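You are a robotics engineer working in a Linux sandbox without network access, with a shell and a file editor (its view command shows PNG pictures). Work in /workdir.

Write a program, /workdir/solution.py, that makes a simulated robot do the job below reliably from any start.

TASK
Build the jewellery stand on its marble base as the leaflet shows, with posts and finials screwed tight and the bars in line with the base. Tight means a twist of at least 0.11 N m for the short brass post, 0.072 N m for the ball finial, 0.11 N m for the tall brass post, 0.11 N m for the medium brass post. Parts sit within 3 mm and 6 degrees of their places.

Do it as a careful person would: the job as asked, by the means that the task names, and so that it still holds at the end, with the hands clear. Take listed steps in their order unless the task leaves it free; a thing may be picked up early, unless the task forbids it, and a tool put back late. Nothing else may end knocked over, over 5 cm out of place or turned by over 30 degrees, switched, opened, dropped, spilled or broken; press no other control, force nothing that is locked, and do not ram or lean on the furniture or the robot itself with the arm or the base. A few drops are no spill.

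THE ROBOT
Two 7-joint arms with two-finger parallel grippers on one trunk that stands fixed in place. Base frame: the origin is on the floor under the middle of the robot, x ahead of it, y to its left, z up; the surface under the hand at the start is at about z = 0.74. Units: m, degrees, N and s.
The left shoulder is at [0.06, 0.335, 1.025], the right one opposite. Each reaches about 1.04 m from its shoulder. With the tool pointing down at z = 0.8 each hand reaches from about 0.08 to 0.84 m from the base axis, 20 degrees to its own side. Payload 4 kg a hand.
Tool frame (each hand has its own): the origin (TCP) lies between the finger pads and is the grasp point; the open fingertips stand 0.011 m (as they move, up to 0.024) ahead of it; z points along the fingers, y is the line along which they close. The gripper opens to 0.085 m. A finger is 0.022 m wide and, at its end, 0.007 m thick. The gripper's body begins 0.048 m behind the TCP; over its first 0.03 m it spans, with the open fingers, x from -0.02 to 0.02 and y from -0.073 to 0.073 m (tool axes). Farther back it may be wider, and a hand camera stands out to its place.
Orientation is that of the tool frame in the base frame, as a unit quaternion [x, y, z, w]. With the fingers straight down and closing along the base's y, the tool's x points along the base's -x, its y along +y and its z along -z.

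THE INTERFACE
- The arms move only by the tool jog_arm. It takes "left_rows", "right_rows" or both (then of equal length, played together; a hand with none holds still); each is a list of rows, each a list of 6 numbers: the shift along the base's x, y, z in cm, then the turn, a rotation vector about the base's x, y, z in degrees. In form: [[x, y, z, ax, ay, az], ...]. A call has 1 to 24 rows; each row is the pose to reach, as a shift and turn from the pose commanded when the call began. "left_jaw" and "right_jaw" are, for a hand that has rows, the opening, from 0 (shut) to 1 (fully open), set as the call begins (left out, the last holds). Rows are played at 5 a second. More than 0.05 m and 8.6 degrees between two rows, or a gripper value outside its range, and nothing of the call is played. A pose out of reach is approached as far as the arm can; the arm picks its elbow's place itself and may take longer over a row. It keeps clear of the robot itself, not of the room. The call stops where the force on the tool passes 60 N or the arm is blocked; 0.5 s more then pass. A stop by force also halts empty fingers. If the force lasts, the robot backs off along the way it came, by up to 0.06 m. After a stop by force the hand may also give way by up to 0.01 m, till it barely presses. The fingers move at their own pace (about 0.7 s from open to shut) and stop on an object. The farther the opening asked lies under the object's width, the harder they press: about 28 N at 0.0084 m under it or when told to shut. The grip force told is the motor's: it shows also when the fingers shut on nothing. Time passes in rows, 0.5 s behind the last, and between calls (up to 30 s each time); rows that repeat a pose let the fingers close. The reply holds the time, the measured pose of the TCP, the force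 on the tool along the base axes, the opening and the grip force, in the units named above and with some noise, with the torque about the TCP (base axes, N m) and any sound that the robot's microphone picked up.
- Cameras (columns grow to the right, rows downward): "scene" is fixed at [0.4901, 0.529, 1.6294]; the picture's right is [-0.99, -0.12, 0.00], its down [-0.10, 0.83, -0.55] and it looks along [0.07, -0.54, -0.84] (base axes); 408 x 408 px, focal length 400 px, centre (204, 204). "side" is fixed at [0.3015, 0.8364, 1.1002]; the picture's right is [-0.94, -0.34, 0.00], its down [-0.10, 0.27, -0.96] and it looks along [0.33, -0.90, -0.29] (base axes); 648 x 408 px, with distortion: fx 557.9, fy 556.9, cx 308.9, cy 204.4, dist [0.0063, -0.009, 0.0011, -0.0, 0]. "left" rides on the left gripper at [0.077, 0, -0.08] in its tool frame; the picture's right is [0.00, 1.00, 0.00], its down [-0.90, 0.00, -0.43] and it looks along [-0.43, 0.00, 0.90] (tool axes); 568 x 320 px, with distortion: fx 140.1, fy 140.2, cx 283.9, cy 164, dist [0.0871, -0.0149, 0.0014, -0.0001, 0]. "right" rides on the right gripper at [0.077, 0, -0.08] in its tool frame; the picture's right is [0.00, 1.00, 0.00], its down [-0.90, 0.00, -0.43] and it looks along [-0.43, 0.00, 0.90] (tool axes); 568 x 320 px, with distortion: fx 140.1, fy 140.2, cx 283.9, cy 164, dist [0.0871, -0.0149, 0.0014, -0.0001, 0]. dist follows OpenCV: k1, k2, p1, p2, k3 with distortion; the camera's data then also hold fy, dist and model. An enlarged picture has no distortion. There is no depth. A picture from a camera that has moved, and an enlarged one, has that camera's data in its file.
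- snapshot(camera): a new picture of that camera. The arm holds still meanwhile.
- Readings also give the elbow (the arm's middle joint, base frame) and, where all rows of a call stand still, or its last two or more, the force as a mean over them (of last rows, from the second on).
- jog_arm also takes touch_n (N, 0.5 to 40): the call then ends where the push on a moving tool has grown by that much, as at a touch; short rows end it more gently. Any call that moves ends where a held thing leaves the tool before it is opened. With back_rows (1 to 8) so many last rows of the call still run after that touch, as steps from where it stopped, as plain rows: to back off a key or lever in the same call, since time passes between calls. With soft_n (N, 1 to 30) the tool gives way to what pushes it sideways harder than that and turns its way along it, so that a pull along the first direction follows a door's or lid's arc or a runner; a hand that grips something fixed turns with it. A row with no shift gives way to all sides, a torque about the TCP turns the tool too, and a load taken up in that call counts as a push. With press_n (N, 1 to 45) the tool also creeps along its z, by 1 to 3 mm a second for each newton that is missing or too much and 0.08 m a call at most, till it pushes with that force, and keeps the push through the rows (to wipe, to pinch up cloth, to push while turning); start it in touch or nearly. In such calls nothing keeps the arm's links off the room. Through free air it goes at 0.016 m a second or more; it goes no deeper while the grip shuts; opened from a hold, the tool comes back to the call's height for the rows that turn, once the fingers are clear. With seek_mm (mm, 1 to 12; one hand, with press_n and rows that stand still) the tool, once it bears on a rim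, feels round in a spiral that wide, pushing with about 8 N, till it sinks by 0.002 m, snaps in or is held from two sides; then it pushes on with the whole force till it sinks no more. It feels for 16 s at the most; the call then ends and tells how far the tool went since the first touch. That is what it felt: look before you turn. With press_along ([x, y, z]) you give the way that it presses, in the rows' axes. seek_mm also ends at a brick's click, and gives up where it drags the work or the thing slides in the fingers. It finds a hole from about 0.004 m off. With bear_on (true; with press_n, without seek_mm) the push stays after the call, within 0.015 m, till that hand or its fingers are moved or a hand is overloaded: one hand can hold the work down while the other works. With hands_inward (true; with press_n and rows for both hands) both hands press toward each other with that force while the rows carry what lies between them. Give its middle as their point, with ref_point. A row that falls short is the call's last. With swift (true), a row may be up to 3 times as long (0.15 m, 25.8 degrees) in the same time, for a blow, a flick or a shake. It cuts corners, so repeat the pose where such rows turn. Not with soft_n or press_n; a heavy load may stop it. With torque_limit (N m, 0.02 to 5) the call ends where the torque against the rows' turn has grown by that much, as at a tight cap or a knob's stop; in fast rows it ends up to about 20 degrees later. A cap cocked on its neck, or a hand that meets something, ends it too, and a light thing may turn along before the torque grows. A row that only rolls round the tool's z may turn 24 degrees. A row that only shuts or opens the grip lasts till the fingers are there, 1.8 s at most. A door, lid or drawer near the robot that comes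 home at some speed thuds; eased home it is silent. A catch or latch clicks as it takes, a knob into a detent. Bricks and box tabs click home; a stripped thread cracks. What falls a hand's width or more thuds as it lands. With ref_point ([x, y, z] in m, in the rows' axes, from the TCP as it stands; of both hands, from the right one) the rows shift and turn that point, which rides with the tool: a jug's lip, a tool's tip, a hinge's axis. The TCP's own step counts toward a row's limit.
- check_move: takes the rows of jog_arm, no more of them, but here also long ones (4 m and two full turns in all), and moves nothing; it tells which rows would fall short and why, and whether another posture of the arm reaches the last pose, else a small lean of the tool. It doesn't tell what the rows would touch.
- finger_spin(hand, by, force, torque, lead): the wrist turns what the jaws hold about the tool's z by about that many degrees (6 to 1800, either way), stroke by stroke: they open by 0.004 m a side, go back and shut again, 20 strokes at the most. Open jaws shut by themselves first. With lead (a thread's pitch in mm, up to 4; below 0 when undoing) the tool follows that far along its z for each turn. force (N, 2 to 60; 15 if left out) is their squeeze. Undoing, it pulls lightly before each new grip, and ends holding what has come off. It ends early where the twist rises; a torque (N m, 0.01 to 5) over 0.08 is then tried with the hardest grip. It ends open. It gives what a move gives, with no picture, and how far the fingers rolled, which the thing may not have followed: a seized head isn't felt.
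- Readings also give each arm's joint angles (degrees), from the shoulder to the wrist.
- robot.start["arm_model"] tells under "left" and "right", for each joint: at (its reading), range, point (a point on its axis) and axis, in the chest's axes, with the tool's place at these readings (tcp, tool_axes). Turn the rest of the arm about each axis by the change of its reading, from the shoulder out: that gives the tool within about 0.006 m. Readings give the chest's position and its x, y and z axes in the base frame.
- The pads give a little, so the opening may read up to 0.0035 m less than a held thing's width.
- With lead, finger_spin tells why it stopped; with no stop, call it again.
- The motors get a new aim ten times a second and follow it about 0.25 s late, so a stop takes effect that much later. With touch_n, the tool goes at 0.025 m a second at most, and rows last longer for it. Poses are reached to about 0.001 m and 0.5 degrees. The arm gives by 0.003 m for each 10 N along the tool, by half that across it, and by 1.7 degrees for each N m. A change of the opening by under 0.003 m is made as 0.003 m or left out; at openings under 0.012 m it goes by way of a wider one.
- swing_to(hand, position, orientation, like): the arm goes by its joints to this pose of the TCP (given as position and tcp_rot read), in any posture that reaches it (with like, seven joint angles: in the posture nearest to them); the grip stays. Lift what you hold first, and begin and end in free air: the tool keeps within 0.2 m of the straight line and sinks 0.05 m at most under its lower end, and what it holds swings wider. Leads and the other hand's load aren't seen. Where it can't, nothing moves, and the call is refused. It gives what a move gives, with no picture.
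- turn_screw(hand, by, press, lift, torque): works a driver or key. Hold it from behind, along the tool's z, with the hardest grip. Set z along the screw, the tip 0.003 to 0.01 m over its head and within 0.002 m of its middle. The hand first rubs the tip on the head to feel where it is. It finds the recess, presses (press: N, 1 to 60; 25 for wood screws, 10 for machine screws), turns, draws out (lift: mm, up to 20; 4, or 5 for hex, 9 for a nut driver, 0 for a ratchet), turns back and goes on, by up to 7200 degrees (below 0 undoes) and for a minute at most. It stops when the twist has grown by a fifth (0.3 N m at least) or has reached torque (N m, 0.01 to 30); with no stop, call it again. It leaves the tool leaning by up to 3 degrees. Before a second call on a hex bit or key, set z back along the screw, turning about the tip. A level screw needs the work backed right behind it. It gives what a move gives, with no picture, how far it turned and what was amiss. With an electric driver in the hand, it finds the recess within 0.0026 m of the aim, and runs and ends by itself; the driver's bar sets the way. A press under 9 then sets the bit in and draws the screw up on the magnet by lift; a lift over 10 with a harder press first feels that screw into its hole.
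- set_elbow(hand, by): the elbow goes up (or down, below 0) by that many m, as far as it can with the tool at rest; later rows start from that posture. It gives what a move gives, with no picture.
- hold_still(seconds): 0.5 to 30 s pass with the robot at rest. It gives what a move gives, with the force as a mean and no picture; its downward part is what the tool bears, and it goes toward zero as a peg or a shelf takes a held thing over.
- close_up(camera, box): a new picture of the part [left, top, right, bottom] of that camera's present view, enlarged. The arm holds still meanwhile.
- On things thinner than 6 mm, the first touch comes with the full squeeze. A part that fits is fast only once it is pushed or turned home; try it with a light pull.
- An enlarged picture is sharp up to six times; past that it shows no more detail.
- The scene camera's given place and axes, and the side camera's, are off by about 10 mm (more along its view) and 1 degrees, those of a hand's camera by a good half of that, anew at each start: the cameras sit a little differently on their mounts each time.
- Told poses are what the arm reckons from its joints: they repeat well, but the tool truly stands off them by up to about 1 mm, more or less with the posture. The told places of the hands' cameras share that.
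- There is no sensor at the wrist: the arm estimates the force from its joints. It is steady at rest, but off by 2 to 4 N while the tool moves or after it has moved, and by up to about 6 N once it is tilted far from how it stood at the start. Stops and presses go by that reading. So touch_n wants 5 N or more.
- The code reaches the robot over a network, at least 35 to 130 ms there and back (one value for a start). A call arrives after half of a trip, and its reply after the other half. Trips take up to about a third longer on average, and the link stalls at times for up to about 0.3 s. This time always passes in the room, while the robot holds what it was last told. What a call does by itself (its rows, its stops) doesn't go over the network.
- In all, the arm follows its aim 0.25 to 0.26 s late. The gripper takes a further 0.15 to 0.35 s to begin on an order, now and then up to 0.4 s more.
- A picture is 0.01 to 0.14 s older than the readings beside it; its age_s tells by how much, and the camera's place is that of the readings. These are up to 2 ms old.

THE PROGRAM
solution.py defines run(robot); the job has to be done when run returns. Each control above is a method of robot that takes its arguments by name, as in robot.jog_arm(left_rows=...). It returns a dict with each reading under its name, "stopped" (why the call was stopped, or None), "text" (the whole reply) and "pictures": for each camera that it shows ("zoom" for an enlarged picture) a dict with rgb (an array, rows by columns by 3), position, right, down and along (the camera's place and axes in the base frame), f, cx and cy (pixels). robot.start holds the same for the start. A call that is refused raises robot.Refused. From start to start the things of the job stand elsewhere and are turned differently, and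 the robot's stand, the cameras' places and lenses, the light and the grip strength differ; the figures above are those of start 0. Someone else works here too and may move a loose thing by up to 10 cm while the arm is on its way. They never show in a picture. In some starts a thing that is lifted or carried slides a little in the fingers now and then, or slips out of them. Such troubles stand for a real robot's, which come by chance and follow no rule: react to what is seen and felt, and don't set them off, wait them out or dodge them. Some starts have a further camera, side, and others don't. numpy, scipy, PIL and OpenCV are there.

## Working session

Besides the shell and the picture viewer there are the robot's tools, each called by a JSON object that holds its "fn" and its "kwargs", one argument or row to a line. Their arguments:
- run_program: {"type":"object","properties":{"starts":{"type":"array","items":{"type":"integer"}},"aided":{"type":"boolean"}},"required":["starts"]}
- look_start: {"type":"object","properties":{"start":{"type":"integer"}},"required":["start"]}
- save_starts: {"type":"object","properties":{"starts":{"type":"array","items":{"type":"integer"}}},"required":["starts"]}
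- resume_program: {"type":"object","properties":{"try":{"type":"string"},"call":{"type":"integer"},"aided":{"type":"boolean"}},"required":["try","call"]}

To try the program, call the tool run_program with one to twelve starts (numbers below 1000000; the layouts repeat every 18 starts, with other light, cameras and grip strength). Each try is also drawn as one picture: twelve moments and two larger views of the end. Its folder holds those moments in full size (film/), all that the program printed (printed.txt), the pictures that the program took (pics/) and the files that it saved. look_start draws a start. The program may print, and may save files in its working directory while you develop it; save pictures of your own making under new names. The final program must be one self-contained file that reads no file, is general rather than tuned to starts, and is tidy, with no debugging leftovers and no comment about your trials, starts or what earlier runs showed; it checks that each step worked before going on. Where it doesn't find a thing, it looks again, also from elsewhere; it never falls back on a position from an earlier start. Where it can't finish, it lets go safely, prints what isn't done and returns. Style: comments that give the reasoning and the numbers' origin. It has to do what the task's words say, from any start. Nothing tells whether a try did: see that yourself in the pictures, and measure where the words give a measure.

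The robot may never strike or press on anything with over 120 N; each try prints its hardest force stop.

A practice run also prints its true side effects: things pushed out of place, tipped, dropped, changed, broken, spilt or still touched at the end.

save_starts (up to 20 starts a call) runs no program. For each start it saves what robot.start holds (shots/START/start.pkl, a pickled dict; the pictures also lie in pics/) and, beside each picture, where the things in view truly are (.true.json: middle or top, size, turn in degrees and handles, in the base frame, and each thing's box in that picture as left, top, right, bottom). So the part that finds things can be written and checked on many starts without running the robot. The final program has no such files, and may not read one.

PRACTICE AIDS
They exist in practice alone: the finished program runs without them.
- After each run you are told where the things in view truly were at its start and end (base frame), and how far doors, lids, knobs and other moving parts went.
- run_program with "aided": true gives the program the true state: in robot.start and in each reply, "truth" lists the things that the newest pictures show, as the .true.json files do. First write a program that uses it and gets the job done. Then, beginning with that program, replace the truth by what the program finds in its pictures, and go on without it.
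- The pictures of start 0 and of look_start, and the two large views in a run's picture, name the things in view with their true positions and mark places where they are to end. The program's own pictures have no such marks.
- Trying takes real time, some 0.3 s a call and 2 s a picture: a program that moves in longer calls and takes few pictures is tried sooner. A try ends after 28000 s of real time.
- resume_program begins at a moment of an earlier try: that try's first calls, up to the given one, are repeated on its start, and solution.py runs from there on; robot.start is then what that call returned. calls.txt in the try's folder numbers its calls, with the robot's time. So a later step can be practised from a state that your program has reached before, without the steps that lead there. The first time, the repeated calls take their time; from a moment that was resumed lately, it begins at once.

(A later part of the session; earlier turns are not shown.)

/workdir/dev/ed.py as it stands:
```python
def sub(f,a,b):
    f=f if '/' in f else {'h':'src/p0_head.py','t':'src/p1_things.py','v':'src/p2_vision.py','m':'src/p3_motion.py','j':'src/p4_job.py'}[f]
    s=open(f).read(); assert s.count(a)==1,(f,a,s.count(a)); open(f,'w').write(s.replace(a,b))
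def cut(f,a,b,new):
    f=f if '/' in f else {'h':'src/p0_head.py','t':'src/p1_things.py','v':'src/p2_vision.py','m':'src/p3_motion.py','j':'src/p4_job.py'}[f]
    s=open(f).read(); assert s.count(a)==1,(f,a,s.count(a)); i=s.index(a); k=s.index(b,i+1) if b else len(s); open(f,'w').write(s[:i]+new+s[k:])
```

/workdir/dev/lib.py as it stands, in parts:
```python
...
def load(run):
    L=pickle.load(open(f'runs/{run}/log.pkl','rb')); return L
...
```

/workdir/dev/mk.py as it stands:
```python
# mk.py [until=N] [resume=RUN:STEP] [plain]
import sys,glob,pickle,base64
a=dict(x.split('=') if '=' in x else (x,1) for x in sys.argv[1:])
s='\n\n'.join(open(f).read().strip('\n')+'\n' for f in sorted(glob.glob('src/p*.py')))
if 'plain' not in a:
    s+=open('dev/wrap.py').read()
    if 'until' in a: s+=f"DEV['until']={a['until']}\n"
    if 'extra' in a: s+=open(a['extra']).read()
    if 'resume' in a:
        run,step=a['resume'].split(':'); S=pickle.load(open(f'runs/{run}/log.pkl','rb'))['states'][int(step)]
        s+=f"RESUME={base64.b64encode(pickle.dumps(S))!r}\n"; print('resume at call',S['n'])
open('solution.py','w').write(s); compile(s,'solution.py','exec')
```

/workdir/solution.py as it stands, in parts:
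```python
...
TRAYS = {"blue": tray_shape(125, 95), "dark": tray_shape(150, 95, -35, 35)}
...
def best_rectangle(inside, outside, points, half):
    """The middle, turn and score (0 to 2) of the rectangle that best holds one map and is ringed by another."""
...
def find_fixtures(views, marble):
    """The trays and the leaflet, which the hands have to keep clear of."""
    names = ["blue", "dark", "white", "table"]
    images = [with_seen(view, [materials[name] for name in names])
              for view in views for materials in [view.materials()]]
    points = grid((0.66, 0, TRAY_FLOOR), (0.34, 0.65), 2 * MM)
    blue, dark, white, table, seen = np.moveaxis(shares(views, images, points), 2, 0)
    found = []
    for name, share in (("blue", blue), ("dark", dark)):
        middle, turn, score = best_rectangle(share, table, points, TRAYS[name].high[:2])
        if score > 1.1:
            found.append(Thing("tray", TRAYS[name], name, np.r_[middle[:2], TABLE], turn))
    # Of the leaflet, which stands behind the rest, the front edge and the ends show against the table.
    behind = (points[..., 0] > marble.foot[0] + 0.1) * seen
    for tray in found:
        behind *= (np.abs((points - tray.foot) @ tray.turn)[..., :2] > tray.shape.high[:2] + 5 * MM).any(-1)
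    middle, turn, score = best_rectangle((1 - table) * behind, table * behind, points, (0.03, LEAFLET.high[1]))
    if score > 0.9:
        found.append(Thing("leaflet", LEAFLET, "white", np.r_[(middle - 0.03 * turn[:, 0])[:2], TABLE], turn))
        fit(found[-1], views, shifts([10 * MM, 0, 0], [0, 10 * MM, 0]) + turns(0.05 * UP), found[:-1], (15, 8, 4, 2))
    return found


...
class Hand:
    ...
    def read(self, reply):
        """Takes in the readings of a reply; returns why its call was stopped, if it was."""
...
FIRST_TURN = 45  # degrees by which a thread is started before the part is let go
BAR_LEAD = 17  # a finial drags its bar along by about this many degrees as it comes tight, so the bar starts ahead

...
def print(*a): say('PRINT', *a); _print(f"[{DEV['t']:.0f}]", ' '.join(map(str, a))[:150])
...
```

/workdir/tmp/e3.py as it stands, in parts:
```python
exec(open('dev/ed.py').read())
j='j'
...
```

```bash
cd /workdir && cat > tmp/e4.py <<'EOF'
exec(open('dev/ed.py').read())
sub('v','''    for name, share in (("blue", blue), ("dark", dark)):
        middle, turn, score = best_rectangle(share, table, points, TRAYS[name].high[:2])
''','''    for name, floor in (("blue", blue), ("dark", dark)):
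        middle, turn, score = best_rectangle(floor, table, points, TRAYS[name].high[:2])
''')
sub('j','BAR_LEAD = 17 ','BAR_LEAD = 16 ')
EOF
python tmp/e4.py && rm -rf tmp/src_v9 && cp -r src tmp/src_v9 && python dev/mk.py plain && awk 'length>120{print FILENAME": "FNR}' solution.py; wc -l solution.py; grep -n -i "open(\|pickle\|truth\|trial\|DEV\b\|debug\|todo" solution.py; python -m pyflakes solution.py 2>&1 | head; python - <<'EOF'
import ast,re
s=open('/workdir/solution.py').read(); t=ast.parse(s)
names=[n.name for n in ast.walk(t) if isinstance(n,(ast.FunctionDef,ast.ClassDef))]+[x.id for n in t.body if isinstance(n,ast.Assign) for g in n.targets for x in ast.walk(g) if isinstance(x,ast.Name)]
print('unused:',[n for n in set(names) if len(re.findall(r'\b'+n+r'\b',s))<2])
EOF
md5sum solution.py
```

```text
1734 solution.py
python3.13: No module named pyflakes
unused: []
42205d29a71c5e1decc11763ee952f17  solution.py
```

{"fn": "run_program", "kwargs": {
  "starts": [144,145,146,147,148,149,150,151,152,153,154,155]
}}

```text
start 144: the program ran to its end; ended at 1405 s after 918 calls; force stops 0; side effects: none; picture: runs/035_start144/film.png
truly, at the start (base frame, m): brass collar middle [0.537, 0.35, 0.75], turned -90.0 degrees; walnut bar middle [0.508, -0.27, 0.761], turned -90.0 degrees; brass collar middle [0.537, 0.29, 0.75], turned -90.0 degrees; walnut bar middle [0.555, -0.27, 0.761], turned -90.0 degrees; brass collar middle [0.537, 0.23, 0.75], turned -90.0 degrees; walnut bar middle [0.602, -0.27, 0.761], turned -90.0 degrees; ring cone middle [0.654, -0.33, 0.773], turned -90.0 degrees; ring cone middle [0.654, -0.21, 0.773], turned -90.0 degrees; ring cone middle [0.67, -0.28, 0.773], turned -68.0 degrees; trinket pot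 middle [0.725, -0.315, 0.758], turned -90.0 degrees; trinket pot lid middle [0.725, -0.225, 0.758], turned -90.0 degrees; short brass post middle [0.702, 0.29, 0.785], turned -90.0 degrees; ball finial middle [0.617, 0.35, 0.757], turned -90.0 degrees; tall brass post middle [0.702, 0.23, 0.82], turned -90.0 degrees; ball finial middle [0.617, 0.29, 0.757], turned -90.0 degrees; medium brass post middle [0.702, 0.35, 0.803], turned -90.0 degrees
truly, at the end (base frame, m): brass collar middle [0.611, 0.119, 0.765], turned -90.0 degrees; walnut bar middle [0.61, 0.118, 0.84], turned -90.0 degrees; brass collar middle [0.612, 0.012, 0.765], turned -90.0 degrees; walnut bar middle [0.611, 0.01, 0.91], turned -92.0 degrees; brass collar middle [0.612, -0.096, 0.765], turned -90.0 degrees; walnut bar middle [0.612, -0.097, 0.875], turned -91.0 degrees; ring cone middle [0.533, 0.116, 0.788], turned -165.0 degrees; ring cone middle [0.533, 0.068, 0.788], turned -120.0 degrees; ring cone middle [0.534, 0.022, 0.788], turned -68.0 degrees; trinket pot middle [0.534, -0.069, 0.773], turned -75.0 degrees; trinket pot lid middle [0.535, -0.069, 0.793], turned -90.0 degrees; short brass post middle [0.611, 0.118, 0.81], turned -116.0 degrees; ball finial middle [0.611, 0.118, 0.856], turned -125.0 degrees; tall brass post middle [0.612, 0.011, 0.845], turned -116.0 degrees; ball finial middle [0.612, 0.011, 0.926], turned -128.0 degrees; medium brass post middle [0.612, -0.096, 0.828], turned -108.0 degrees
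The stand is built.

start 145: the program ran to its end; ended at 1540 s after 951 calls; force stops 0; side effects: none; picture: runs/035_start145/film.png
truly, at the start (base frame, m): brass collar middle [0.524, 0.343, 0.75], turned -94.0 degrees; walnut bar middle [0.508, -0.27, 0.761], turned -90.0 degrees; brass collar middle [0.521, 0.283, 0.75], turned -94.0 degrees; walnut bar middle [0.552, -0.323, 0.761], turned 81.0 degrees; brass collar middle [0.517, 0.223, 0.75], turned -94.0 degrees; walnut bar middle [0.602, -0.27, 0.761], turned -90.0 degrees; ring cone middle [0.657, -0.32, 0.773], turned 135.0 degrees; ring cone middle [0.654, -0.21, 0.773], turned -90.0 degrees; ring cone middle [0.654, -0.27, 0.773], turned -90.0 degrees; trinket pot middle [0.725, -0.315, 0.758], turned -90.0 degrees; trinket pot lid middle [0.739, -0.206, 0.758], turned -100.0 degrees; short brass post middle [0.685, 0.273, 0.785], turned -94.0 degrees; ball finial middle [0.604, 0.338, 0.757], turned -94.0 degrees; tall brass post middle [0.681, 0.213, 0.82], turned -94.0 degrees; ball finial middle [0.6, 0.278, 0.757], turned -94.0 degrees; medium brass post middle [0.689, 0.332, 0.803], turned -94.0 degrees
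truly, at the end (base frame, m): brass collar middle [0.613, 0.117, 0.765], turned -93.0 degrees; walnut bar middle [0.613, 0.117, 0.84], turned -90.0 degrees; brass collar middle [0.613, 0.01, 0.765], turned -124.0 degrees; walnut bar middle [0.613, 0.01, 0.91], turned 87.0 degrees; brass collar middle [0.613, -0.097, 0.765], turned -93.0 degrees; walnut bar middle [0.613, -0.096, 0.875], turned 89.0 degrees; ring cone middle [0.535, 0.116, 0.788], turned 150.0 degrees; ring cone middle [0.534, 0.068, 0.788], turned -135.0 degrees; ring cone middle [0.535, 0.021, 0.788], turned -87.0 degrees; trinket pot middle [0.535, -0.07, 0.773], turned -74.0 degrees; trinket pot lid middle [0.536, -0.07, 0.793], turned -101.0 degrees; short brass post middle [0.613, 0.117, 0.81], turned -122.0 degrees; ball finial middle [0.613, 0.117, 0.856], turned -132.0 degrees; tall brass post middle [0.613, 0.01, 0.845], turned -123.0 degrees; ball finial middle [0.613, 0.01, 0.926], turned -131.0 degrees; medium brass post middle [0.612, -0.097, 0.828], turned -123.0 degrees
The stand is built.

start 146: the program ran to its end; ended at 1648 s after 1040 calls; force stops 0; side effects: none; picture: runs/035_start146/film.png
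truly, at the start (base frame, m): brass collar middle [0.538, 0.346, 0.75], turned -91.0 degrees; walnut bar middle [0.508, -0.27, 0.761], turned -90.0 degrees; brass collar middle [0.537, 0.286, 0.75], turned -91.0 degrees; walnut bar middle [0.555, -0.27, 0.761], turned -90.0 degrees; brass collar middle [0.536, 0.226, 0.75], turned -91.0 degrees; walnut bar middle [0.602, -0.27, 0.761], turned -90.0 degrees; ring cone middle [0.654, -0.33, 0.773], turned -90.0 degrees; ring cone middle [0.654, -0.21, 0.773], turned -90.0 degrees; ring cone middle [0.749, -0.095, 0.749], turned -34.0 degrees; trinket pot middle [0.725, -0.315, 0.758], turned -90.0 degrees; trinket pot lid middle [0.725, -0.225, 0.758], turned -90.0 degrees; short brass post middle [0.702, 0.283, 0.785], turned -91.0 degrees; ball finial middle [0.618, 0.345, 0.757], turned -91.0 degrees; tall brass post middle [0.701, 0.223, 0.82], turned -91.0 degrees; ball finial middle [0.617, 0.285, 0.757], turned -91.0 degrees; medium brass post middle [0.703, 0.343, 0.803], turned -91.0 degrees
truly, at the end (base frame, m): brass collar middle [0.612, 0.117, 0.765], turned -91.0 degrees; walnut bar middle [0.612, 0.118, 0.84], turned -90.0 degrees; brass collar middle [0.612, 0.01, 0.765], turned -88.0 degrees; walnut bar middle [0.611, 0.011, 0.91], turned -91.0 degrees; brass collar middle [0.612, -0.096, 0.765], turned -91.0 degrees; walnut bar middle [0.611, -0.096, 0.875], turned -90.0 degrees; ring cone middle [0.534, 0.115, 0.788], turned -165.0 degrees; ring cone middle [0.534, 0.068, 0.788], turned -120.0 degrees; ring cone middle [0.534, 0.021, 0.788], turned -155.0 degrees; trinket pot middle [0.534, -0.07, 0.773], turned -81.0 degrees; trinket pot lid middle [0.535, -0.071, 0.793], turned -91.0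 degrees; short brass post middle [0.612, 0.117, 0.81], turned -117.0 degrees; ball finial middle [0.612, 0.117, 0.856], turned -123.0 degrees; tall brass post middle [0.612, 0.01, 0.845], turned -115.0 degrees; ball finial middle [0.612, 0.01, 0.926], turned -124.0 degrees; medium brass post middle [0.612, -0.097, 0.828], turned -116.0 degrees
Trouble: the collar slipped out of the fingers.
The stand is built.

start 147: the program ran to its end; ended at 1645 s after 1019 calls; force stops 0; side effects: none; picture: runs/035_start147/film.png
truly, at the start (base frame, m): brass collar middle [0.577, 0.39, 0.75], turned -91.0 degrees; walnut bar middle [0.558, -0.22, 0.761], turned -90.0 degrees; brass collar middle [0.576, 0.33, 0.75], turned -91.0 degrees; walnut bar middle [0.605, -0.22, 0.761], turned -90.0 degrees; brass collar middle [0.575, 0.27, 0.75], turned -91.0 degrees; walnut bar middle [0.652, -0.22, 0.761], turned -90.0 degrees; ring cone middle [0.704, -0.28, 0.773], turned -90.0 degrees; ring cone middle [0.704, -0.16, 0.773], turned -90.0 degrees; ring cone middle [0.704, -0.22, 0.773], turned -90.0 degrees; trinket pot middle [0.775, -0.265, 0.758], turned -90.0 degrees; trinket pot lid middle [0.775, -0.175, 0.758], turned -90.0 degrees; short brass post middle [0.741, 0.327, 0.785], turned -91.0 degrees; ball finial middle [0.657, 0.389, 0.757], turned -91.0 degrees; tall brass post middle [0.739, 0.267, 0.82], turned -91.0 degrees; ball finial middle [0.656, 0.329, 0.757], turned -91.0 degrees; medium brass post middle [0.742, 0.387, 0.803], turned -91.0 degrees
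truly, at the end (base frame, m): brass collar middle [0.661, 0.166, 0.765], turned -91.0 degrees; walnut bar middle [0.661, 0.167, 0.84], turned -88.0 degrees; brass collar middle [0.661, 0.061, 0.765], turned -106.0 degrees; walnut bar middle [0.661, 0.06, 0.91], turned -92.0 degrees; brass collar middle [0.661, -0.047, 0.765], turned -93.0 degrees; walnut bar middle [0.662, -0.048, 0.875], turned -89.0 degrees; ring cone middle [0.583, 0.165, 0.788], turned -120.0 degrees; ring cone middle [0.584, 0.119, 0.788], turned -120.0 degrees; ring cone middle [0.583, 0.071, 0.788], turned -15.0 degrees; trinket pot middle [0.583, -0.02, 0.773], turned -91.0 degrees; trinket pot lid middle [0.583, -0.02, 0.793], turned -90.0 degrees; short brass post middle [0.662, 0.167, 0.81], turned -112.0 degrees; ball finial middle [0.662, 0.167, 0.856], turned -118.0 degrees; tall brass post middle [0.662, 0.06, 0.845], turned -116.0 degrees; ball finial middle [0.662, 0.06, 0.926], turned -125.0 degrees; medium brass post middle [0.662, -0.047, 0.828], turned -117.0 degrees
Trouble: the collar slipped out of the fingers.
Trouble: the collar slipped out of the fingers.
The stand is built.

start 148: the program ran to its end; ended at 1835 s after 1122 calls; force stops 0; side effects: none; picture: runs/035_start148/film.png
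truly, at the start (base frame, m): brass collar middle [0.57, 0.3, 0.75], turned -90.0 degrees; walnut bar middle [0.558, -0.32, 0.761], turned -90.0 degrees; brass collar middle [0.57, 0.24, 0.75], turned -90.0 degrees; walnut bar middle [0.605, -0.32, 0.761], turned -90.0 degrees; brass collar middle [0.57, 0.18, 0.75], turned -90.0 degrees; walnut bar middle [0.652, -0.32, 0.761], turned -90.0 degrees; ring cone middle [0.704, -0.38, 0.773], turned -90.0 degrees; ring cone middle [0.704, -0.26, 0.773], turned -90.0 degrees; ring cone middle [0.704, -0.32, 0.773], turned -90.0 degrees; trinket pot middle [0.775, -0.365, 0.758], turned -90.0 degrees; trinket pot lid middle [0.775, -0.275, 0.758], turned -90.0 degrees; short brass post middle [0.735, 0.24, 0.785], turned -90.0 degrees; ball finial middle [0.65, 0.3, 0.757], turned -90.0 degrees; tall brass post middle [0.735, 0.18, 0.82], turned -90.0 degrees; ball finial middle [0.65, 0.24, 0.757], turned -90.0 degrees; medium brass post middle [0.735, 0.3, 0.803], turned -90.0 degrees
truly, at the end (base frame, m): brass collar middle [0.662, 0.067, 0.765], turned -90.0 degrees; walnut bar middle [0.662, 0.067, 0.84], turned -91.0 degrees; brass collar middle [0.663, -0.041, 0.765], turned -91.0 degrees; walnut bar middle [0.662, -0.04, 0.91], turned -91.0 degrees; brass collar middle [0.661, -0.147, 0.765], turned -45.0 degrees; walnut bar middle [0.662, -0.148, 0.875], turned -89.0 degrees; ring cone middle [0.584, 0.065, 0.788], turned -149.0 degrees; ring cone middle [0.584, 0.018, 0.788], turned -123.0 degrees; ring cone middle [0.584, -0.029, 0.788], turned -90.0 degrees; trinket pot middle [0.584, -0.119, 0.773], turned -91.0 degrees; trinket pot lid middle [0.584, -0.119, 0.793], turned -75.0 degrees; short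 brass post middle [0.662, 0.067, 0.81], turned -109.0 degrees; ball finial middle [0.662, 0.067, 0.856], turned -115.0 degrees; tall brass post middle [0.662, -0.04, 0.845], turned -132.0 degrees; ball finial middle [0.662, -0.04, 0.926], turned -121.0 degrees; medium brass post middle [0.662, -0.147, 0.828], turned -106.0 degrees
Trouble: the tall post slipped out of the fingers.
Trouble: the tall post slipped out of the fingers.
The stand is built.

start 149: the program ran to its end; ended at 1539 s after 967 calls; force stops 0; side effects: none; picture: runs/035_start149/film.png
truly, at the start (base frame, m): brass collar middle [0.541, 0.357, 0.75], turned -93.0 degrees; walnut bar middle [0.508, -0.27, 0.761], turned -90.0 degrees; brass collar middle [0.538, 0.297, 0.75], turned -93.0 degrees; walnut bar middle [0.55, -0.315, 0.761], turned 79.0 degrees; brass collar middle [0.534, 0.237, 0.75], turned -93.0 degrees; walnut bar middle [0.602, -0.27, 0.761], turned -90.0 degrees; ring cone middle [0.654, -0.33, 0.773], turned -90.0 degrees; ring cone middle [0.654, -0.21, 0.773], turned -90.0 degrees; ring cone middle [0.654, -0.27, 0.773], turned -90.0 degrees; trinket pot middle [0.725, -0.315, 0.758], turned -90.0 degrees; trinket pot lid middle [0.713, -0.213, 0.758], turned 6.0 degrees; short brass post middle [0.702, 0.287, 0.785], turned -93.0 degrees; ball finial middle [0.621, 0.352, 0.757], turned -93.0 degrees; tall brass post middle [0.699, 0.228, 0.82], turned -93.0 degrees; ball finial middle [0.618, 0.292, 0.757], turned -93.0 degrees; medium brass post middle [0.706, 0.347, 0.803], turned -93.0 degrees
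truly, at the end (base frame, m): brass collar middle [0.612, 0.117, 0.765], turned -91.0 degrees; walnut bar middle [0.612, 0.117, 0.84], turned -90.0 degrees; brass collar middle [0.612, 0.009, 0.765], turned -124.0 degrees; walnut bar middle [0.611, 0.01, 0.91], turned 89.0 degrees; brass collar middle [0.612, -0.097, 0.765], turned -90.0 degrees; walnut bar middle [0.612, -0.098, 0.875], turned -91.0 degrees; ring cone middle [0.535, 0.115, 0.788], turned 0.0 degrees; ring cone middle [0.535, 0.068, 0.788], turned -120.0 degrees; ring cone middle [0.534, 0.021, 0.788], turned 0.0 degrees; trinket pot middle [0.534, -0.07, 0.773], turned -75.0 degrees; trinket pot lid middle [0.534, -0.07, 0.793], turned 36.0 degrees; short brass post middle [0.612, 0.117, 0.81], turned -122.0 degrees; ball finial middle [0.612, 0.117, 0.856], turned -131.0 degrees; tall brass post middle [0.612, 0.01, 0.845], turned -122.0 degrees; ball finial middle [0.612, 0.01, 0.926], turned -131.0 degrees; medium brass post middle [0.612, -0.097, 0.828], turned -123.0 degrees
The stand is built.

start 150: the program ran to its end; ended at 1509 s after 932 calls; force stops 0; side effects: none; picture: runs/035_start150/film.png
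truly, at the start (base frame, m): brass collar middle [0.521, 0.237, 0.75], turned -89.0 degrees; walnut bar middle [0.508, -0.37, 0.761], turned -90.0 degrees; brass collar middle [0.522, 0.177, 0.75], turned -89.0 degrees; walnut bar middle [0.555, -0.37, 0.761], turned -90.0 degrees; brass collar middle [0.524, 0.117, 0.75], turned -89.0 degrees; walnut bar middle [0.602, -0.37, 0.761], turned -90.0 degrees; ring cone middle [0.654, -0.43, 0.773], turned -90.0 degrees; ring cone middle [0.654, -0.31, 0.773], turned -90.0 degrees; ring cone middle [0.654, -0.37, 0.773], turned -90.0 degrees; trinket pot middle [0.725, -0.415, 0.758], turned -90.0 degrees; trinket pot lid middle [0.725, -0.325, 0.758], turned -90.0 degrees; short brass post middle [0.687, 0.18, 0.785], turned -89.0 degrees; ball finial middle [0.601, 0.238, 0.757], turned -89.0 degrees; tall brass post middle [0.689, 0.12, 0.82], turned -89.0 degrees; ball finial middle [0.602, 0.179, 0.757], turned -89.0 degrees; medium brass post middle [0.686, 0.24, 0.803], turned -89.0 degrees
truly, at the end (base frame, m): brass collar middle [0.612, 0.017, 0.765], turned -89.0 degrees; walnut bar middle [0.612, 0.018, 0.84], turned -90.0 degrees; brass collar middle [0.613, -0.089, 0.765], turned -89.0 degrees; walnut bar middle [0.613, -0.09, 0.91], turned -90.0 degrees; brass collar middle [0.614, -0.196, 0.765], turned -89.0 degrees; walnut bar middle [0.613, -0.196, 0.875], turned -89.0 degrees; ring cone middle [0.534, 0.015, 0.788], turned -165.0 degrees; ring cone middle [0.535, -0.032, 0.788], turned -120.0 degrees; ring cone middle [0.534, -0.079, 0.788], turned -89.0 degrees; trinket pot middle [0.535, -0.17, 0.773], turned -75.0 degrees; trinket pot lid middle [0.536, -0.17, 0.793], turned -75.0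 degrees; short brass post middle [0.612, 0.018, 0.81], turned -147.0 degrees; ball finial middle [0.612, 0.018, 0.856], turned -128.0 degrees; tall brass post middle [0.612, -0.089, 0.845], turned -120.0 degrees; ball finial middle [0.612, -0.089, 0.926], turned -127.0 degrees; medium brass post middle [0.613, -0.196, 0.828], turned -114.0 degrees
The stand is built.

start 151: the program ran to its end; ended at 1656 s after 1036 calls; force stops 0; side effects: none; picture: runs/035_start151/film.png
truly, at the start (base frame, m): brass collar middle [0.533, 0.346, 0.75], turned -93.0 degrees; walnut bar middle [0.508, -0.27, 0.761], turned -90.0 degrees; brass collar middle [0.529, 0.287, 0.75], turned -93.0 degrees; walnut bar middle [0.555, -0.27, 0.761], turned -90.0 degrees; brass collar middle [0.526, 0.227, 0.75], turned -93.0 degrees; walnut bar middle [0.602, -0.27, 0.761], turned -90.0 degrees; ring cone middle [0.652, -0.312, 0.773], turned -2.0 degrees; ring cone middle [0.749, -0.091, 0.75], turned -109.0 degrees; ring cone middle [0.654, -0.27, 0.773], turned -90.0 degrees; trinket pot middle [0.732, -0.297, 0.758], turned 169.0 degrees; trinket pot lid middle [0.725, -0.225, 0.758], turned -90.0 degrees; short brass post middle [0.694, 0.277, 0.785], turned -93.0 degrees; ball finial middle [0.612, 0.342, 0.757], turned -93.0 degrees; tall brass post middle [0.691, 0.217, 0.82], turned -93.0 degrees; ball finial middle [0.609, 0.282, 0.757], turned -93.0 degrees; medium brass post middle [0.697, 0.337, 0.803], turned -93.0 degrees
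truly, at the end (base frame, m): brass collar middle [0.612, 0.118, 0.765], turned -92.0 degrees; walnut bar middle [0.611, 0.118, 0.84], turned -90.0 degrees; brass collar middle [0.612, 0.01, 0.765], turned -93.0 degrees; walnut bar middle [0.612, 0.01, 0.91], turned -91.0 degrees; brass collar middle [0.612, -0.098, 0.765], turned -93.0 degrees; walnut bar middle [0.612, -0.097, 0.875], turned 89.0 degrees; ring cone middle [0.535, 0.115, 0.788], turned -5.0 degrees; ring cone middle [0.534, 0.069, 0.788], turned 33.0 degrees; ring cone middle [0.534, 0.022, 0.788], turned 0.0 degrees; trinket pot middle [0.535, -0.07, 0.773], turned -40.0 degrees; trinket pot lid middle [0.535, -0.07, 0.793], turned -90.0 degrees; short brass post middle [0.612, 0.117, 0.81], turned -122.0 degrees; ball finial middle [0.612, 0.117, 0.856], turned -129.0 degrees; tall brass post middle [0.612, 0.01, 0.845], turned -122.0 degrees; ball finial middle [0.612, 0.01, 0.926], turned -132.0 degrees; medium brass post middle [0.612, -0.097, 0.828], turned -120.0 degrees
Trouble: the pink cone slipped out of the fingers.
The stand is built.

start 152: the program ran to its end; ended at 1505 s after 968 calls; force stops 0; side effects: none; picture: runs/035_start152/film.png
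truly, at the start (base frame, m): brass collar middle [0.523, 0.336, 0.75], turned -94.0 degrees; walnut bar middle [0.508, -0.27, 0.761], turned -90.0 degrees; brass collar middle [0.518, 0.276, 0.75], turned -94.0 degrees; walnut bar middle [0.555, -0.27, 0.761], turned -90.0 degrees; brass collar middle [0.513, 0.216, 0.75], turned -94.0 degrees; walnut bar middle [0.602, -0.27, 0.761], turned -90.0 degrees; ring cone middle [0.654, -0.33, 0.773], turned -90.0 degrees; ring cone middle [0.654, -0.21, 0.773], turned -90.0 degrees; ring cone middle [0.654, -0.27, 0.773], turned -90.0 degrees; trinket pot middle [0.725, -0.315, 0.758], turned -90.0 degrees; trinket pot lid middle [0.725, -0.225, 0.758], turned -90.0 degrees; short brass post middle [0.682, 0.263, 0.785], turned -94.0 degrees; ball finial middle [0.602, 0.33, 0.757], turned -94.0 degrees; tall brass post middle [0.678, 0.204, 0.82], turned -94.0 degrees; ball finial middle [0.598, 0.27, 0.757], turned -94.0 degrees; medium brass post middle [0.687, 0.323, 0.803], turned -94.0 degrees
truly, at the end (base frame, m): brass collar middle [0.612, 0.117, 0.765], turned -94.0 degrees; walnut bar middle [0.612, 0.118, 0.84], turned -90.0 degrees; brass collar middle [0.612, 0.01, 0.765], turned -121.0 degrees; walnut bar middle [0.612, 0.01, 0.91], turned -91.0 degrees; brass collar middle [0.612, -0.097, 0.765], turned -94.0 degrees; walnut bar middle [0.613, -0.097, 0.875], turned -91.0 degrees; ring cone middle [0.534, 0.116, 0.788], turned -165.0 degrees; ring cone middle [0.535, 0.068, 0.788], turned -122.0 degrees; ring cone middle [0.534, 0.021, 0.788], turned -4.0 degrees; trinket pot middle [0.535, -0.07, 0.773], turned -74.0 degrees; trinket pot lid middle [0.535, -0.07, 0.793], turned -90.0 degrees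; short brass post middle [0.612, 0.117, 0.81], turned -123.0 degrees; ball finial middle [0.612, 0.117, 0.856], turned -132.0 degrees; tall brass post middle [0.612, 0.01, 0.845], turned -122.0 degrees; ball finial middle [0.612, 0.01, 0.926], turned -131.0 degrees; medium brass post middle [0.612, -0.097, 0.828], turned -119.0 degrees
Trouble: the bar slipped out of the fingers.
The stand is built.

start 153: the program ran to its end; ended at 1618 s after 993 calls; force stops 0; side effects: none; picture: runs/035_start153/film.png
truly, at the start (base frame, m): brass collar middle [0.579, 0.4, 0.75], turned -96.0 degrees; walnut bar middle [0.558, -0.22, 0.761], turned -90.0 degrees; brass collar middle [0.573, 0.341, 0.75], turned -96.0 degrees; walnut bar middle [0.605, -0.22, 0.761], turned -90.0 degrees; brass collar middle [0.567, 0.281, 0.75], turned -96.0 degrees; walnut bar middle [0.652, -0.22, 0.761], turned -90.0 degrees; ring cone middle [0.705, -0.265, 0.773], turned -93.0 degrees; ring cone middle [0.704, -0.16, 0.773], turned -90.0 degrees; ring cone middle [0.704, -0.22, 0.773], turned -90.0 degrees; trinket pot middle [0.777, -0.253, 0.758], turned 138.0 degrees; trinket pot lid middle [0.775, -0.175, 0.758], turned -90.0 degrees; short brass post middle [0.737, 0.323, 0.785], turned -96.0 degrees; ball finial middle [0.659, 0.392, 0.757], turned -96.0 degrees; tall brass post middle [0.731, 0.264, 0.82], turned -96.0 degrees; ball finial middle [0.653, 0.332, 0.757], turned -96.0 degrees; medium brass post middle [0.744, 0.383, 0.803], turned -96.0 degrees
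truly, at the end (base frame, m): brass collar middle [0.66, 0.167, 0.765], turned -95.0 degrees; walnut bar middle [0.66, 0.168, 0.84], turned -90.0 degrees; brass collar middle [0.661, 0.061, 0.765], turned -101.0 degrees; walnut bar middle [0.661, 0.061, 0.91], turned -90.0 degrees; brass collar middle [0.663, -0.046, 0.765], turned -95.0 degrees; walnut bar middle [0.662, -0.047, 0.875], turned 89.0 degrees; ring cone middle [0.582, 0.166, 0.788], turned -123.0 degrees; ring cone middle [0.582, 0.119, 0.788], turned -120.0 degrees; ring cone middle [0.583, 0.071, 0.788], turned -14.0 degrees; trinket pot middle [0.583, -0.02, 0.773], turned 138.0 degrees; trinket pot lid middle [0.583, -0.02, 0.793], turned -105.0 degrees; short brass post middle [0.66, 0.168, 0.81], turned -121.0 degrees; ball finial middle [0.66, 0.168, 0.856], turned -130.0 degrees; tall brass post middle [0.661, 0.061, 0.845], turned -120.0 degrees; ball finial middle [0.661, 0.061, 0.926], turned -130.0 degrees; medium brass post middle [0.662, -0.046, 0.828], turned -122.0 degrees
Trouble: the collar is not where it was expected.
The stand is built.

start 154: the program ran to its end; ended at 1514 s after 964 calls; force stops 0; side effects: none; picture: runs/035_start154/film.png
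truly, at the start (base frame, m): brass collar middle [0.591, 0.254, 0.75], turned -99.0 degrees; walnut bar middle [0.558, -0.37, 0.761], turned -90.0 degrees; brass collar middle [0.581, 0.195, 0.75], turned -99.0 degrees; walnut bar middle [0.605, -0.37, 0.761], turned -90.0 degrees; brass collar middle [0.572, 0.136, 0.75], turned -99.0 degrees; walnut bar middle [0.652, -0.37, 0.761], turned -90.0 degrees; ring cone middle [0.704, -0.43, 0.773], turned -90.0 degrees; ring cone middle [0.704, -0.31, 0.773], turned -90.0 degrees; ring cone middle [0.704, -0.37, 0.773], turned -90.0 degrees; trinket pot middle [0.775, -0.391, 0.758], turned 176.0 degrees; trinket pot lid middle [0.766, -0.298, 0.758], turned 12.0 degrees; short brass post middle [0.744, 0.169, 0.785], turned -99.0 degrees; ball finial middle [0.67, 0.241, 0.757], turned -99.0 degrees; tall brass post middle [0.735, 0.109, 0.82], turned -99.0 degrees; ball finial middle [0.66, 0.182, 0.757], turned -99.0 degrees; medium brass post middle [0.754, 0.228, 0.803], turned -99.0 degrees
truly, at the end (base frame, m): brass collar middle [0.662, 0.017, 0.765], turned -99.0 degrees; walnut bar middle [0.662, 0.018, 0.84], turned -90.0 degrees; brass collar middle [0.662, -0.09, 0.765], turned -99.0 degrees; walnut bar middle [0.661, -0.089, 0.91], turned -93.0 degrees; brass collar middle [0.663, -0.197, 0.765], turned -100.0 degrees; walnut bar middle [0.662, -0.197, 0.875], turned -90.0 degrees; ring cone middle [0.584, 0.016, 0.788], turned -45.0 degrees; ring cone middle [0.584, -0.032, 0.788], turned -135.0 degrees; ring cone middle [0.585, -0.079, 0.788], turned -89.0 degrees; trinket pot middle [0.584, -0.17, 0.773], turned 176.0 degrees; trinket pot lid middle [0.584, -0.171, 0.793], turned 28.0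 degrees; short brass post middle [0.662, 0.017, 0.81], turned -119.0 degrees; ball finial middle [0.662, 0.017, 0.856], turned -112.0 degrees; tall brass post middle [0.662, -0.09, 0.845], turned -122.0 degrees; ball finial middle [0.662, -0.09, 0.926], turned -142.0 degrees; medium brass post middle [0.662, -0.197, 0.828], turned -122.0 degrees
Trouble: the lid is not where it was expected.
The stand is built.

start 155: the program ran to its end; ended at 1393 s after 933 calls; force stops 0; side effects: none; picture: runs/035_start155/film.png
truly, at the start (base frame, m): brass collar middle [0.544, 0.459, 0.75], turned -94.0 degrees; walnut bar middle [0.508, -0.17, 0.761], turned -90.0 degrees; brass collar middle [0.54, 0.399, 0.75], turned -94.0 degrees; walnut bar middle [0.555, -0.17, 0.761], turned -90.0 degrees; brass collar middle [0.536, 0.339, 0.75], turned -94.0 degrees; walnut bar middle [0.602, -0.17, 0.761], turned -90.0 degrees; ring cone middle [0.654, -0.23, 0.773], turned -90.0 degrees; ring cone middle [0.654, -0.11, 0.773], turned -90.0 degrees; ring cone middle [0.669, -0.18, 0.773], turned -146.0 degrees; trinket pot middle [0.733, -0.223, 0.758], turned -118.0 degrees; trinket pot lid middle [0.725, -0.125, 0.758], turned -90.0 degrees; short brass post middle [0.704, 0.388, 0.785], turned -94.0 degrees; ball finial middle [0.624, 0.453, 0.757], turned -94.0 degrees; tall brass post middle [0.7, 0.328, 0.82], turned -94.0 degrees; ball finial middle [0.619, 0.393, 0.757], turned -94.0 degrees; medium brass post middle [0.708, 0.448, 0.803], turned -94.0 degrees
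truly, at the end (base frame, m): brass collar middle [0.612, 0.216, 0.765], turned -93.0 degrees; walnut bar middle [0.612, 0.217, 0.84], turned -90.0 degrees; brass collar middle [0.612, 0.11, 0.765], turned -109.0 degrees; walnut bar middle [0.612, 0.11, 0.91], turned -90.0 degrees; brass collar middle [0.613, 0.004, 0.765], turned -93.0 degrees; walnut bar middle [0.613, 0.003, 0.875], turned -90.0 degrees; ring cone middle [0.534, 0.215, 0.788], turned -15.0 degrees; ring cone middle [0.534, 0.168, 0.788], turned -120.0 degrees; ring cone middle [0.534, 0.121, 0.788], turned -86.0 degrees; trinket pot middle [0.535, 0.031, 0.773], turned -117.0 degrees; trinket pot lid middle [0.536, 0.031, 0.793], turned -60.0 degrees; short brass post middle [0.612, 0.217, 0.81], turned -122.0 degrees; ball finial middle [0.612, 0.217, 0.856], turned -131.0 degrees; tall brass post middle [0.612, 0.11, 0.845], turned -121.0 degrees; ball finial middle [0.612, 0.11, 0.926], turned -130.0 degrees; medium brass post middle [0.612, 0.003, 0.828], turned -120.0 degrees
The stand is built.
```

```bash
cd /workdir && ls runs/035_start144 runs/035_start144/film; python - <<'EOF'
import pickle,re,numpy as np
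from scipy.spatial.transform import Rotation
for run in ('034_start132','034_start133','034_start134','034_start136','034_start141'):
    L=open(f'runs/{run}/log.txt').read().split('\n'); C=pickle.load(open(f'runs/{run}/log.pkl','rb'))['calls']
    out=[]
    for l in L:
        m=re.match(r'\[\s*(\d+).*FETCHED (\w+ post|finial) (left|right)',l)
        if m: n0,name,side=int(m[1]),m[2],m[3]
        m=re.match(r'\[\s*(\d+).*holds True',l)
        if m:
            R=lambda n:Rotation.from_quat(C[n-1][2][side+'_tcp_rot'])
            out.append(f"{name} {(R(int(m[1])-2)*R(n0).inv()).as_rotvec(degrees=True)[2]:.0f}")
    print(run,out)
EOF
```

```text
runs/035_start144:
calls.txt
film
film.png
pics
printed.txt
solution.py

runs/035_start144/film:
00_0s.png
01_39s.png
02_115s.png
03_160s.png
04_224s.png
05_352s.png
06_485s.png
07_737s.png
08_861s.png
09_1021s.png
10_1260s.png
11_1405s.png
034_start132 ['short post -30', 'medium post 0', 'tall post -0', 'finial -0', 'finial -0', 'finial 0']
034_start133 ['short post -0', 'medium post -0', 'tall post 0', 'finial 0', 'finial 90', 'finial -0']
034_start134 ['short post -0', 'medium post 0', 'tall post -0', 'finial 0', 'finial 90', 'finial 0']
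034_start136 ['short post 0', 'medium post 1', 'tall post 0', 'finial 0', 'finial -0', 'finial -15']
034_start141 ['short post -0', 'medium post 0', 'tall post -0', 'finial -0', 'finial 45', 'finial -15']
```

```bash
cd /workdir && python - <<'EOF'
from PIL import Image
import glob
for n in (144,145,146):
    f=sorted(glob.glob(f'runs/035_start{n}/film/*'))[-1]; print(f,Image.open(f).size, Image.open(f'runs/035_start{n}/film.png').size)
EOF
```

```text
runs/035_start144/film/11_1405s.png (640, 400) (1280, 1000)
runs/035_start145/film/11_1540s.png (640, 400) (1280, 1000)
runs/035_start146/film/11_1648s.png (640, 400) (1280, 1000)
```

View /workdir/runs/035_start148/film.png

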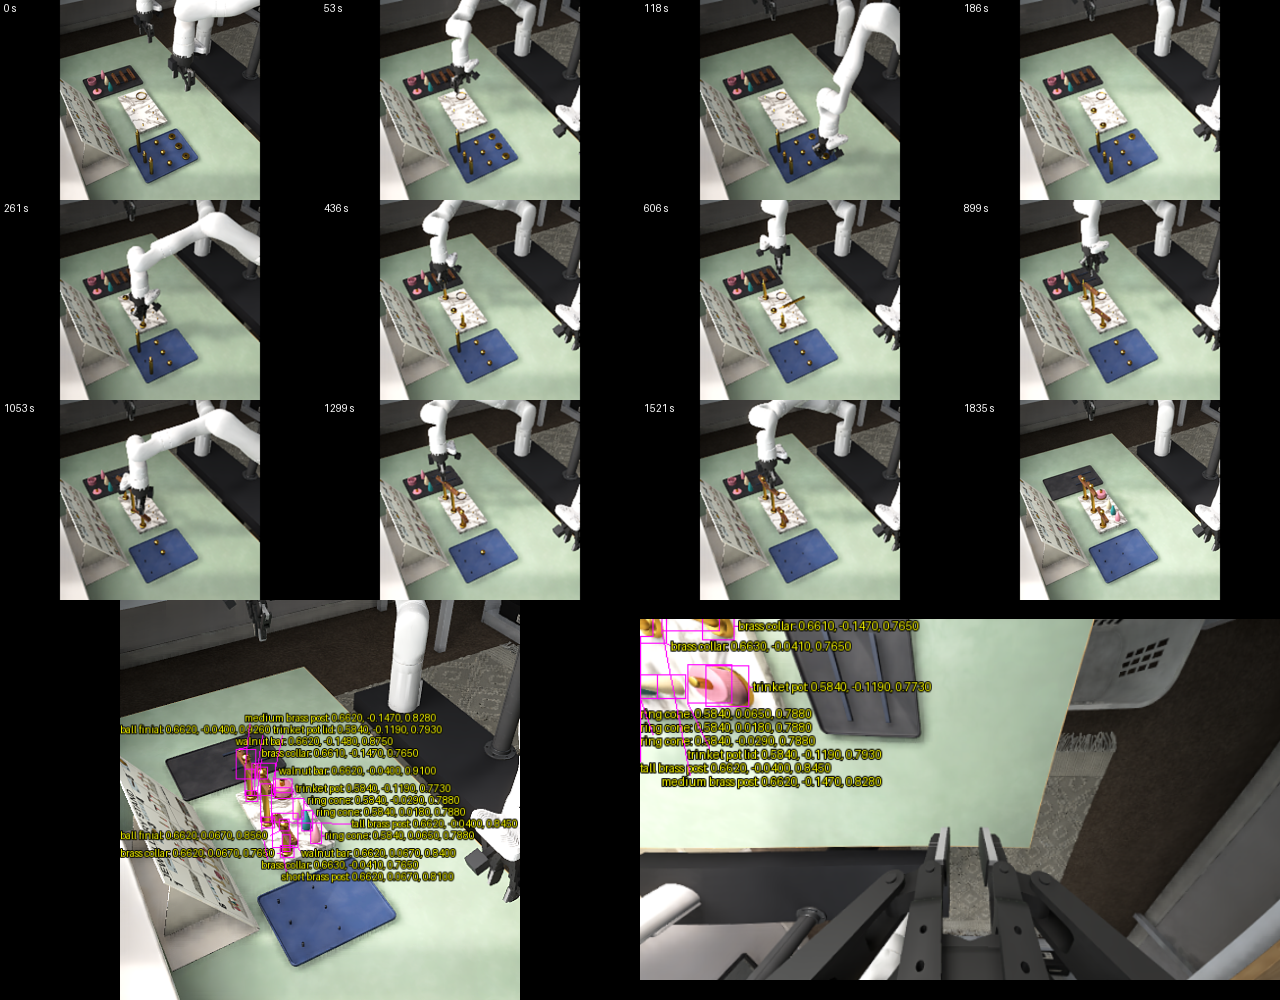

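```bash
cd /workdir && ls runs/035_start144/pics | tail -14; python - <<'EOF'
from PIL import Image, ImageDraw
import glob
S=Image.new('RGB',(3*580,4*260))
for k,n in enumerate(range(144,156)):
    im=Image.open(sorted(glob.glob(f'runs/035_start{n}/film/*'))[-1]).convert('RGB').crop((200,120,370,290)).resize((260,260),Image.LANCZOS)
    z=sorted(glob.glob(f'runs/035_start{n}/pics/*zoom*.png'),key=lambda f:int(f.split('/')[-1].split('_')[0]))
    x,y=k%3*580,k//3*260; S.paste(im,(x,y))
    for i,f in enumerate(z[-6:-4]):
        p=Image.open(f).convert('RGB'); w,h=p.size; S.paste(p.crop((w*.1,h*.2,w*.9,h*.8)).resize((315,130),Image.LANCZOS),(x+262,y+130*i))
    ImageDraw.Draw(S).text((x+3,y+3),str(n),fill='red')
S.save('tmp/final_sheet.png')
EOF
```

```text
959_zoom.json
959_zoom.png
963_zoom.json
963_zoom.png
965_zoom.json
965_zoom.png
968_zoom.json
968_zoom.png
970_zoom.json
970_zoom.png
975_zoom.json
975_zoom.png
977_zoom.json
977_zoom.png
```

View /workdir/tmp/final_sheet.png

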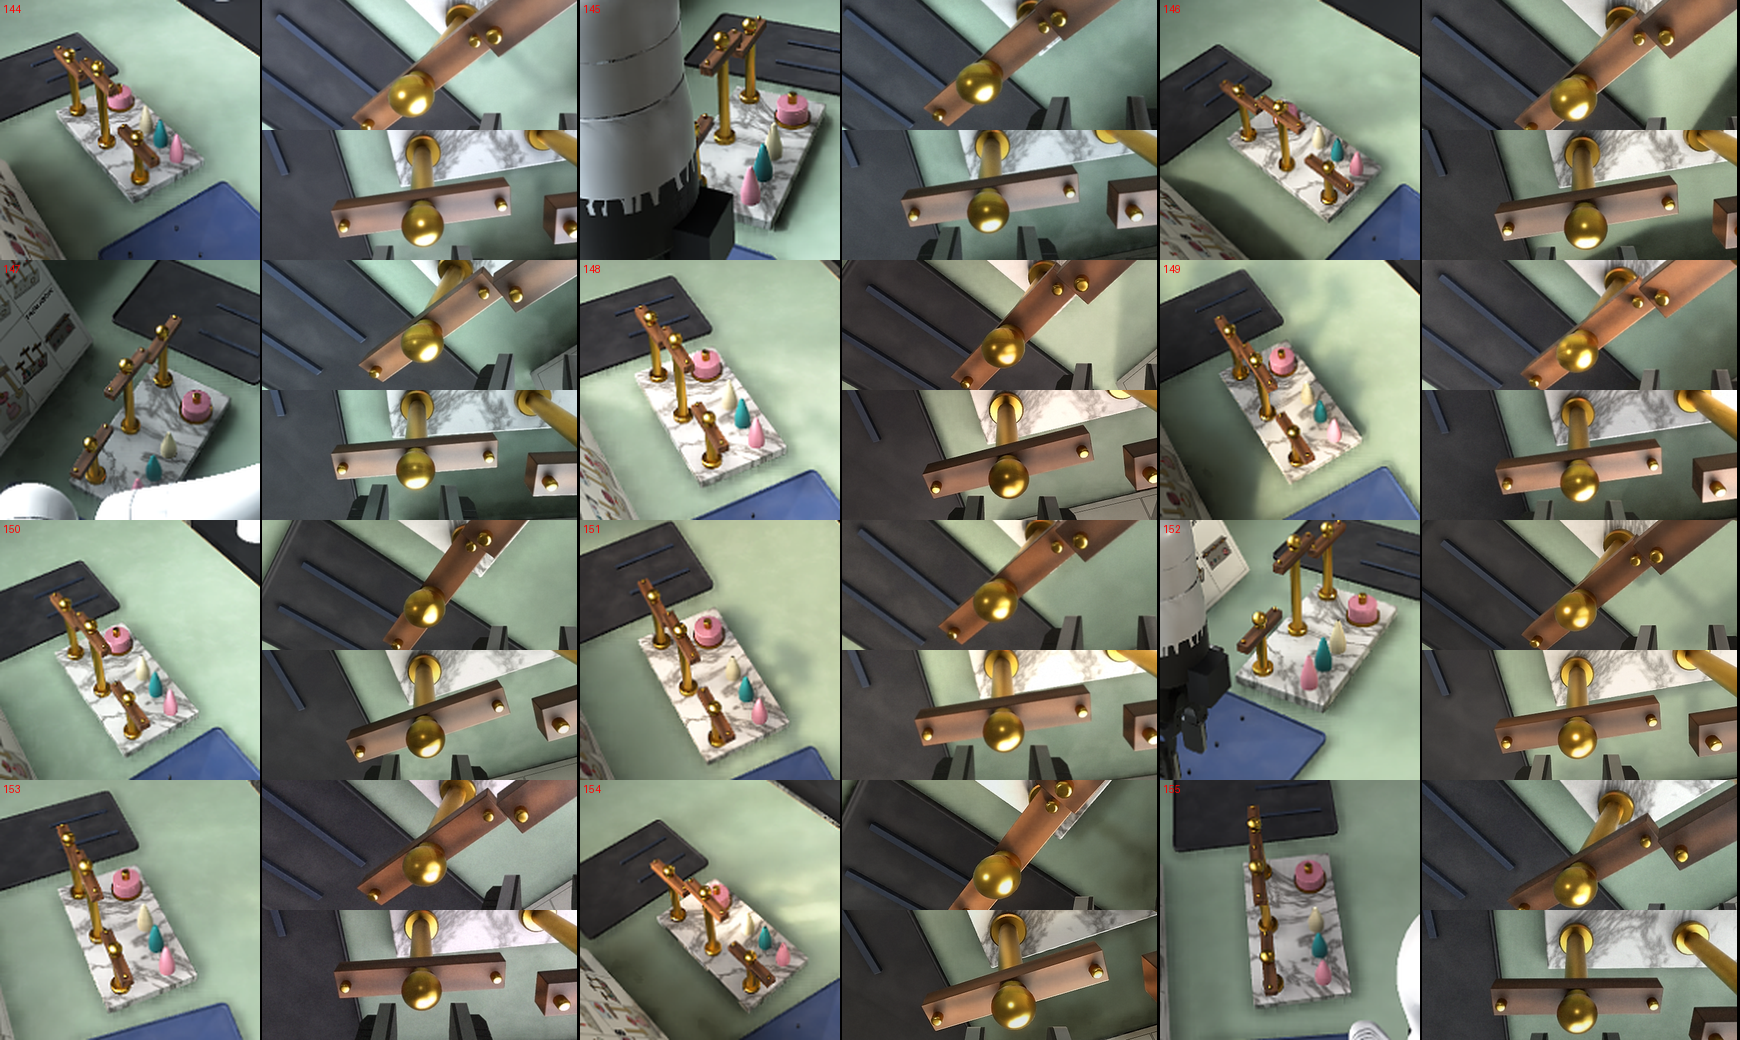

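```bash
cd /workdir && cmp solution.py runs/035_start155/solution.py && echo same; grep -m3 finger_spin runs/035_start144/calls.txt | cut -c1-260; for n in $(seq 144 155); do echo -n "$n: "; grep finger_spin runs/035_start$n/calls.txt | grep -o 'torque[^,}]*[0-9]' | grep -o '[0-9.]*$' | tr '\n' ' '; echo; done; grep -il "thud\|crack" runs/035_*/calls.txt runs/035_*/printed.txt
```

```text
same
211 299.9 s finger_spin
273 413.3 s finger_spin
332 522.2 s finger_spin
144: 
145: 
146: 
147: 
148: 
149: 
150: 
151: 
152: 
153: 
154: 
155: 
```

```bash
cd /workdir && python - <<'EOF'
import re
for n in range(144,156):
    c=[int(l.split()[0]) for l in open(f'runs/035_start{n}/calls.txt') if 'finger_spin' in l]
    g=[]
    for a,b in zip([-9]+c,c):
        if b-a<=3: g[-1]+=1
        else: g.append(1)
    print(n,'twists needed per tightness test:',g)
EOF
```

```text
144 twists needed per tightness test: [1, 1, 1, 1, 1, 1, 1]
145 twists needed per tightness test: [1, 1, 1, 1, 1, 1, 1, 1]
146 twists needed per tightness test: [1, 1, 1, 1, 1, 1, 1, 1, 1]
147 twists needed per tightness test: [1, 1, 1, 1, 1, 1, 1]
148 twists needed per tightness test: [1, 1, 1, 1, 1, 1, 1, 1, 1]
149 twists needed per tightness test: [1, 1, 1, 1, 1, 1, 1, 1, 1]
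150 twists needed per tightness test: [1, 1, 1, 1, 1, 1, 1, 1]
151 twists needed per tightness test: [1, 1, 1, 1, 1, 1, 1, 1]
152 twists needed per tightness test: [1, 1, 1, 1, 1, 1, 1]
153 twists needed per tightness test: [1, 1, 1, 1, 1, 1, 1, 1]
154 twists needed per tightness test: [1, 1, 1, 1, 1, 1, 1, 1]
155 twists needed per tightness test: [1, 1, 1, 1, 1, 1, 1, 1]
```

```bash
cd /workdir && for d in runs/027_* runs/029_* runs/031_* runs/034_*; do grep -q "stand is built" $d/printed.txt || { echo "== $d"; cut -c1-110 $d/printed.txt | head -6; }; done; ls -d runs/027_* runs/029_* runs/031_* runs/034_* | wc -l
```

```text
== runs/029_start103
[156] Trouble: the collar slipped out of the fingers.
[1205] Trouble: the bar on the short post does not stay in line.
[1543] Trouble: the finial slipped out of the fingers.
[1602] Trouble: the finial slipped out of the fingers.
[1695] Trouble: there is no clear way for the left hand.
[1821] Trouble: there is no clear way for the right hand.
== runs/031_start120
[473] Trouble: the tall post slipped out of the fingers.
[1011] Trouble: the finial slipped out of the fingers.
[1098] Trouble: not to be seen: finial.
[1224] Trouble: not to be seen: finial.
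[1343] Trouble: not to be seen: finial.
[1463] Trouble: not to be seen: finial.
== runs/031_start127
[194] Trouble: the collar slipped out of the fingers.
[264] Trouble: the fingers did not meet the collar.
[362] Trouble: not to be seen: collar.
[492] Trouble: not to be seen: collar.
[615] Trouble: not to be seen: collar.
[1031] Trouble: the tall post slipped out of the fingers.
48
```

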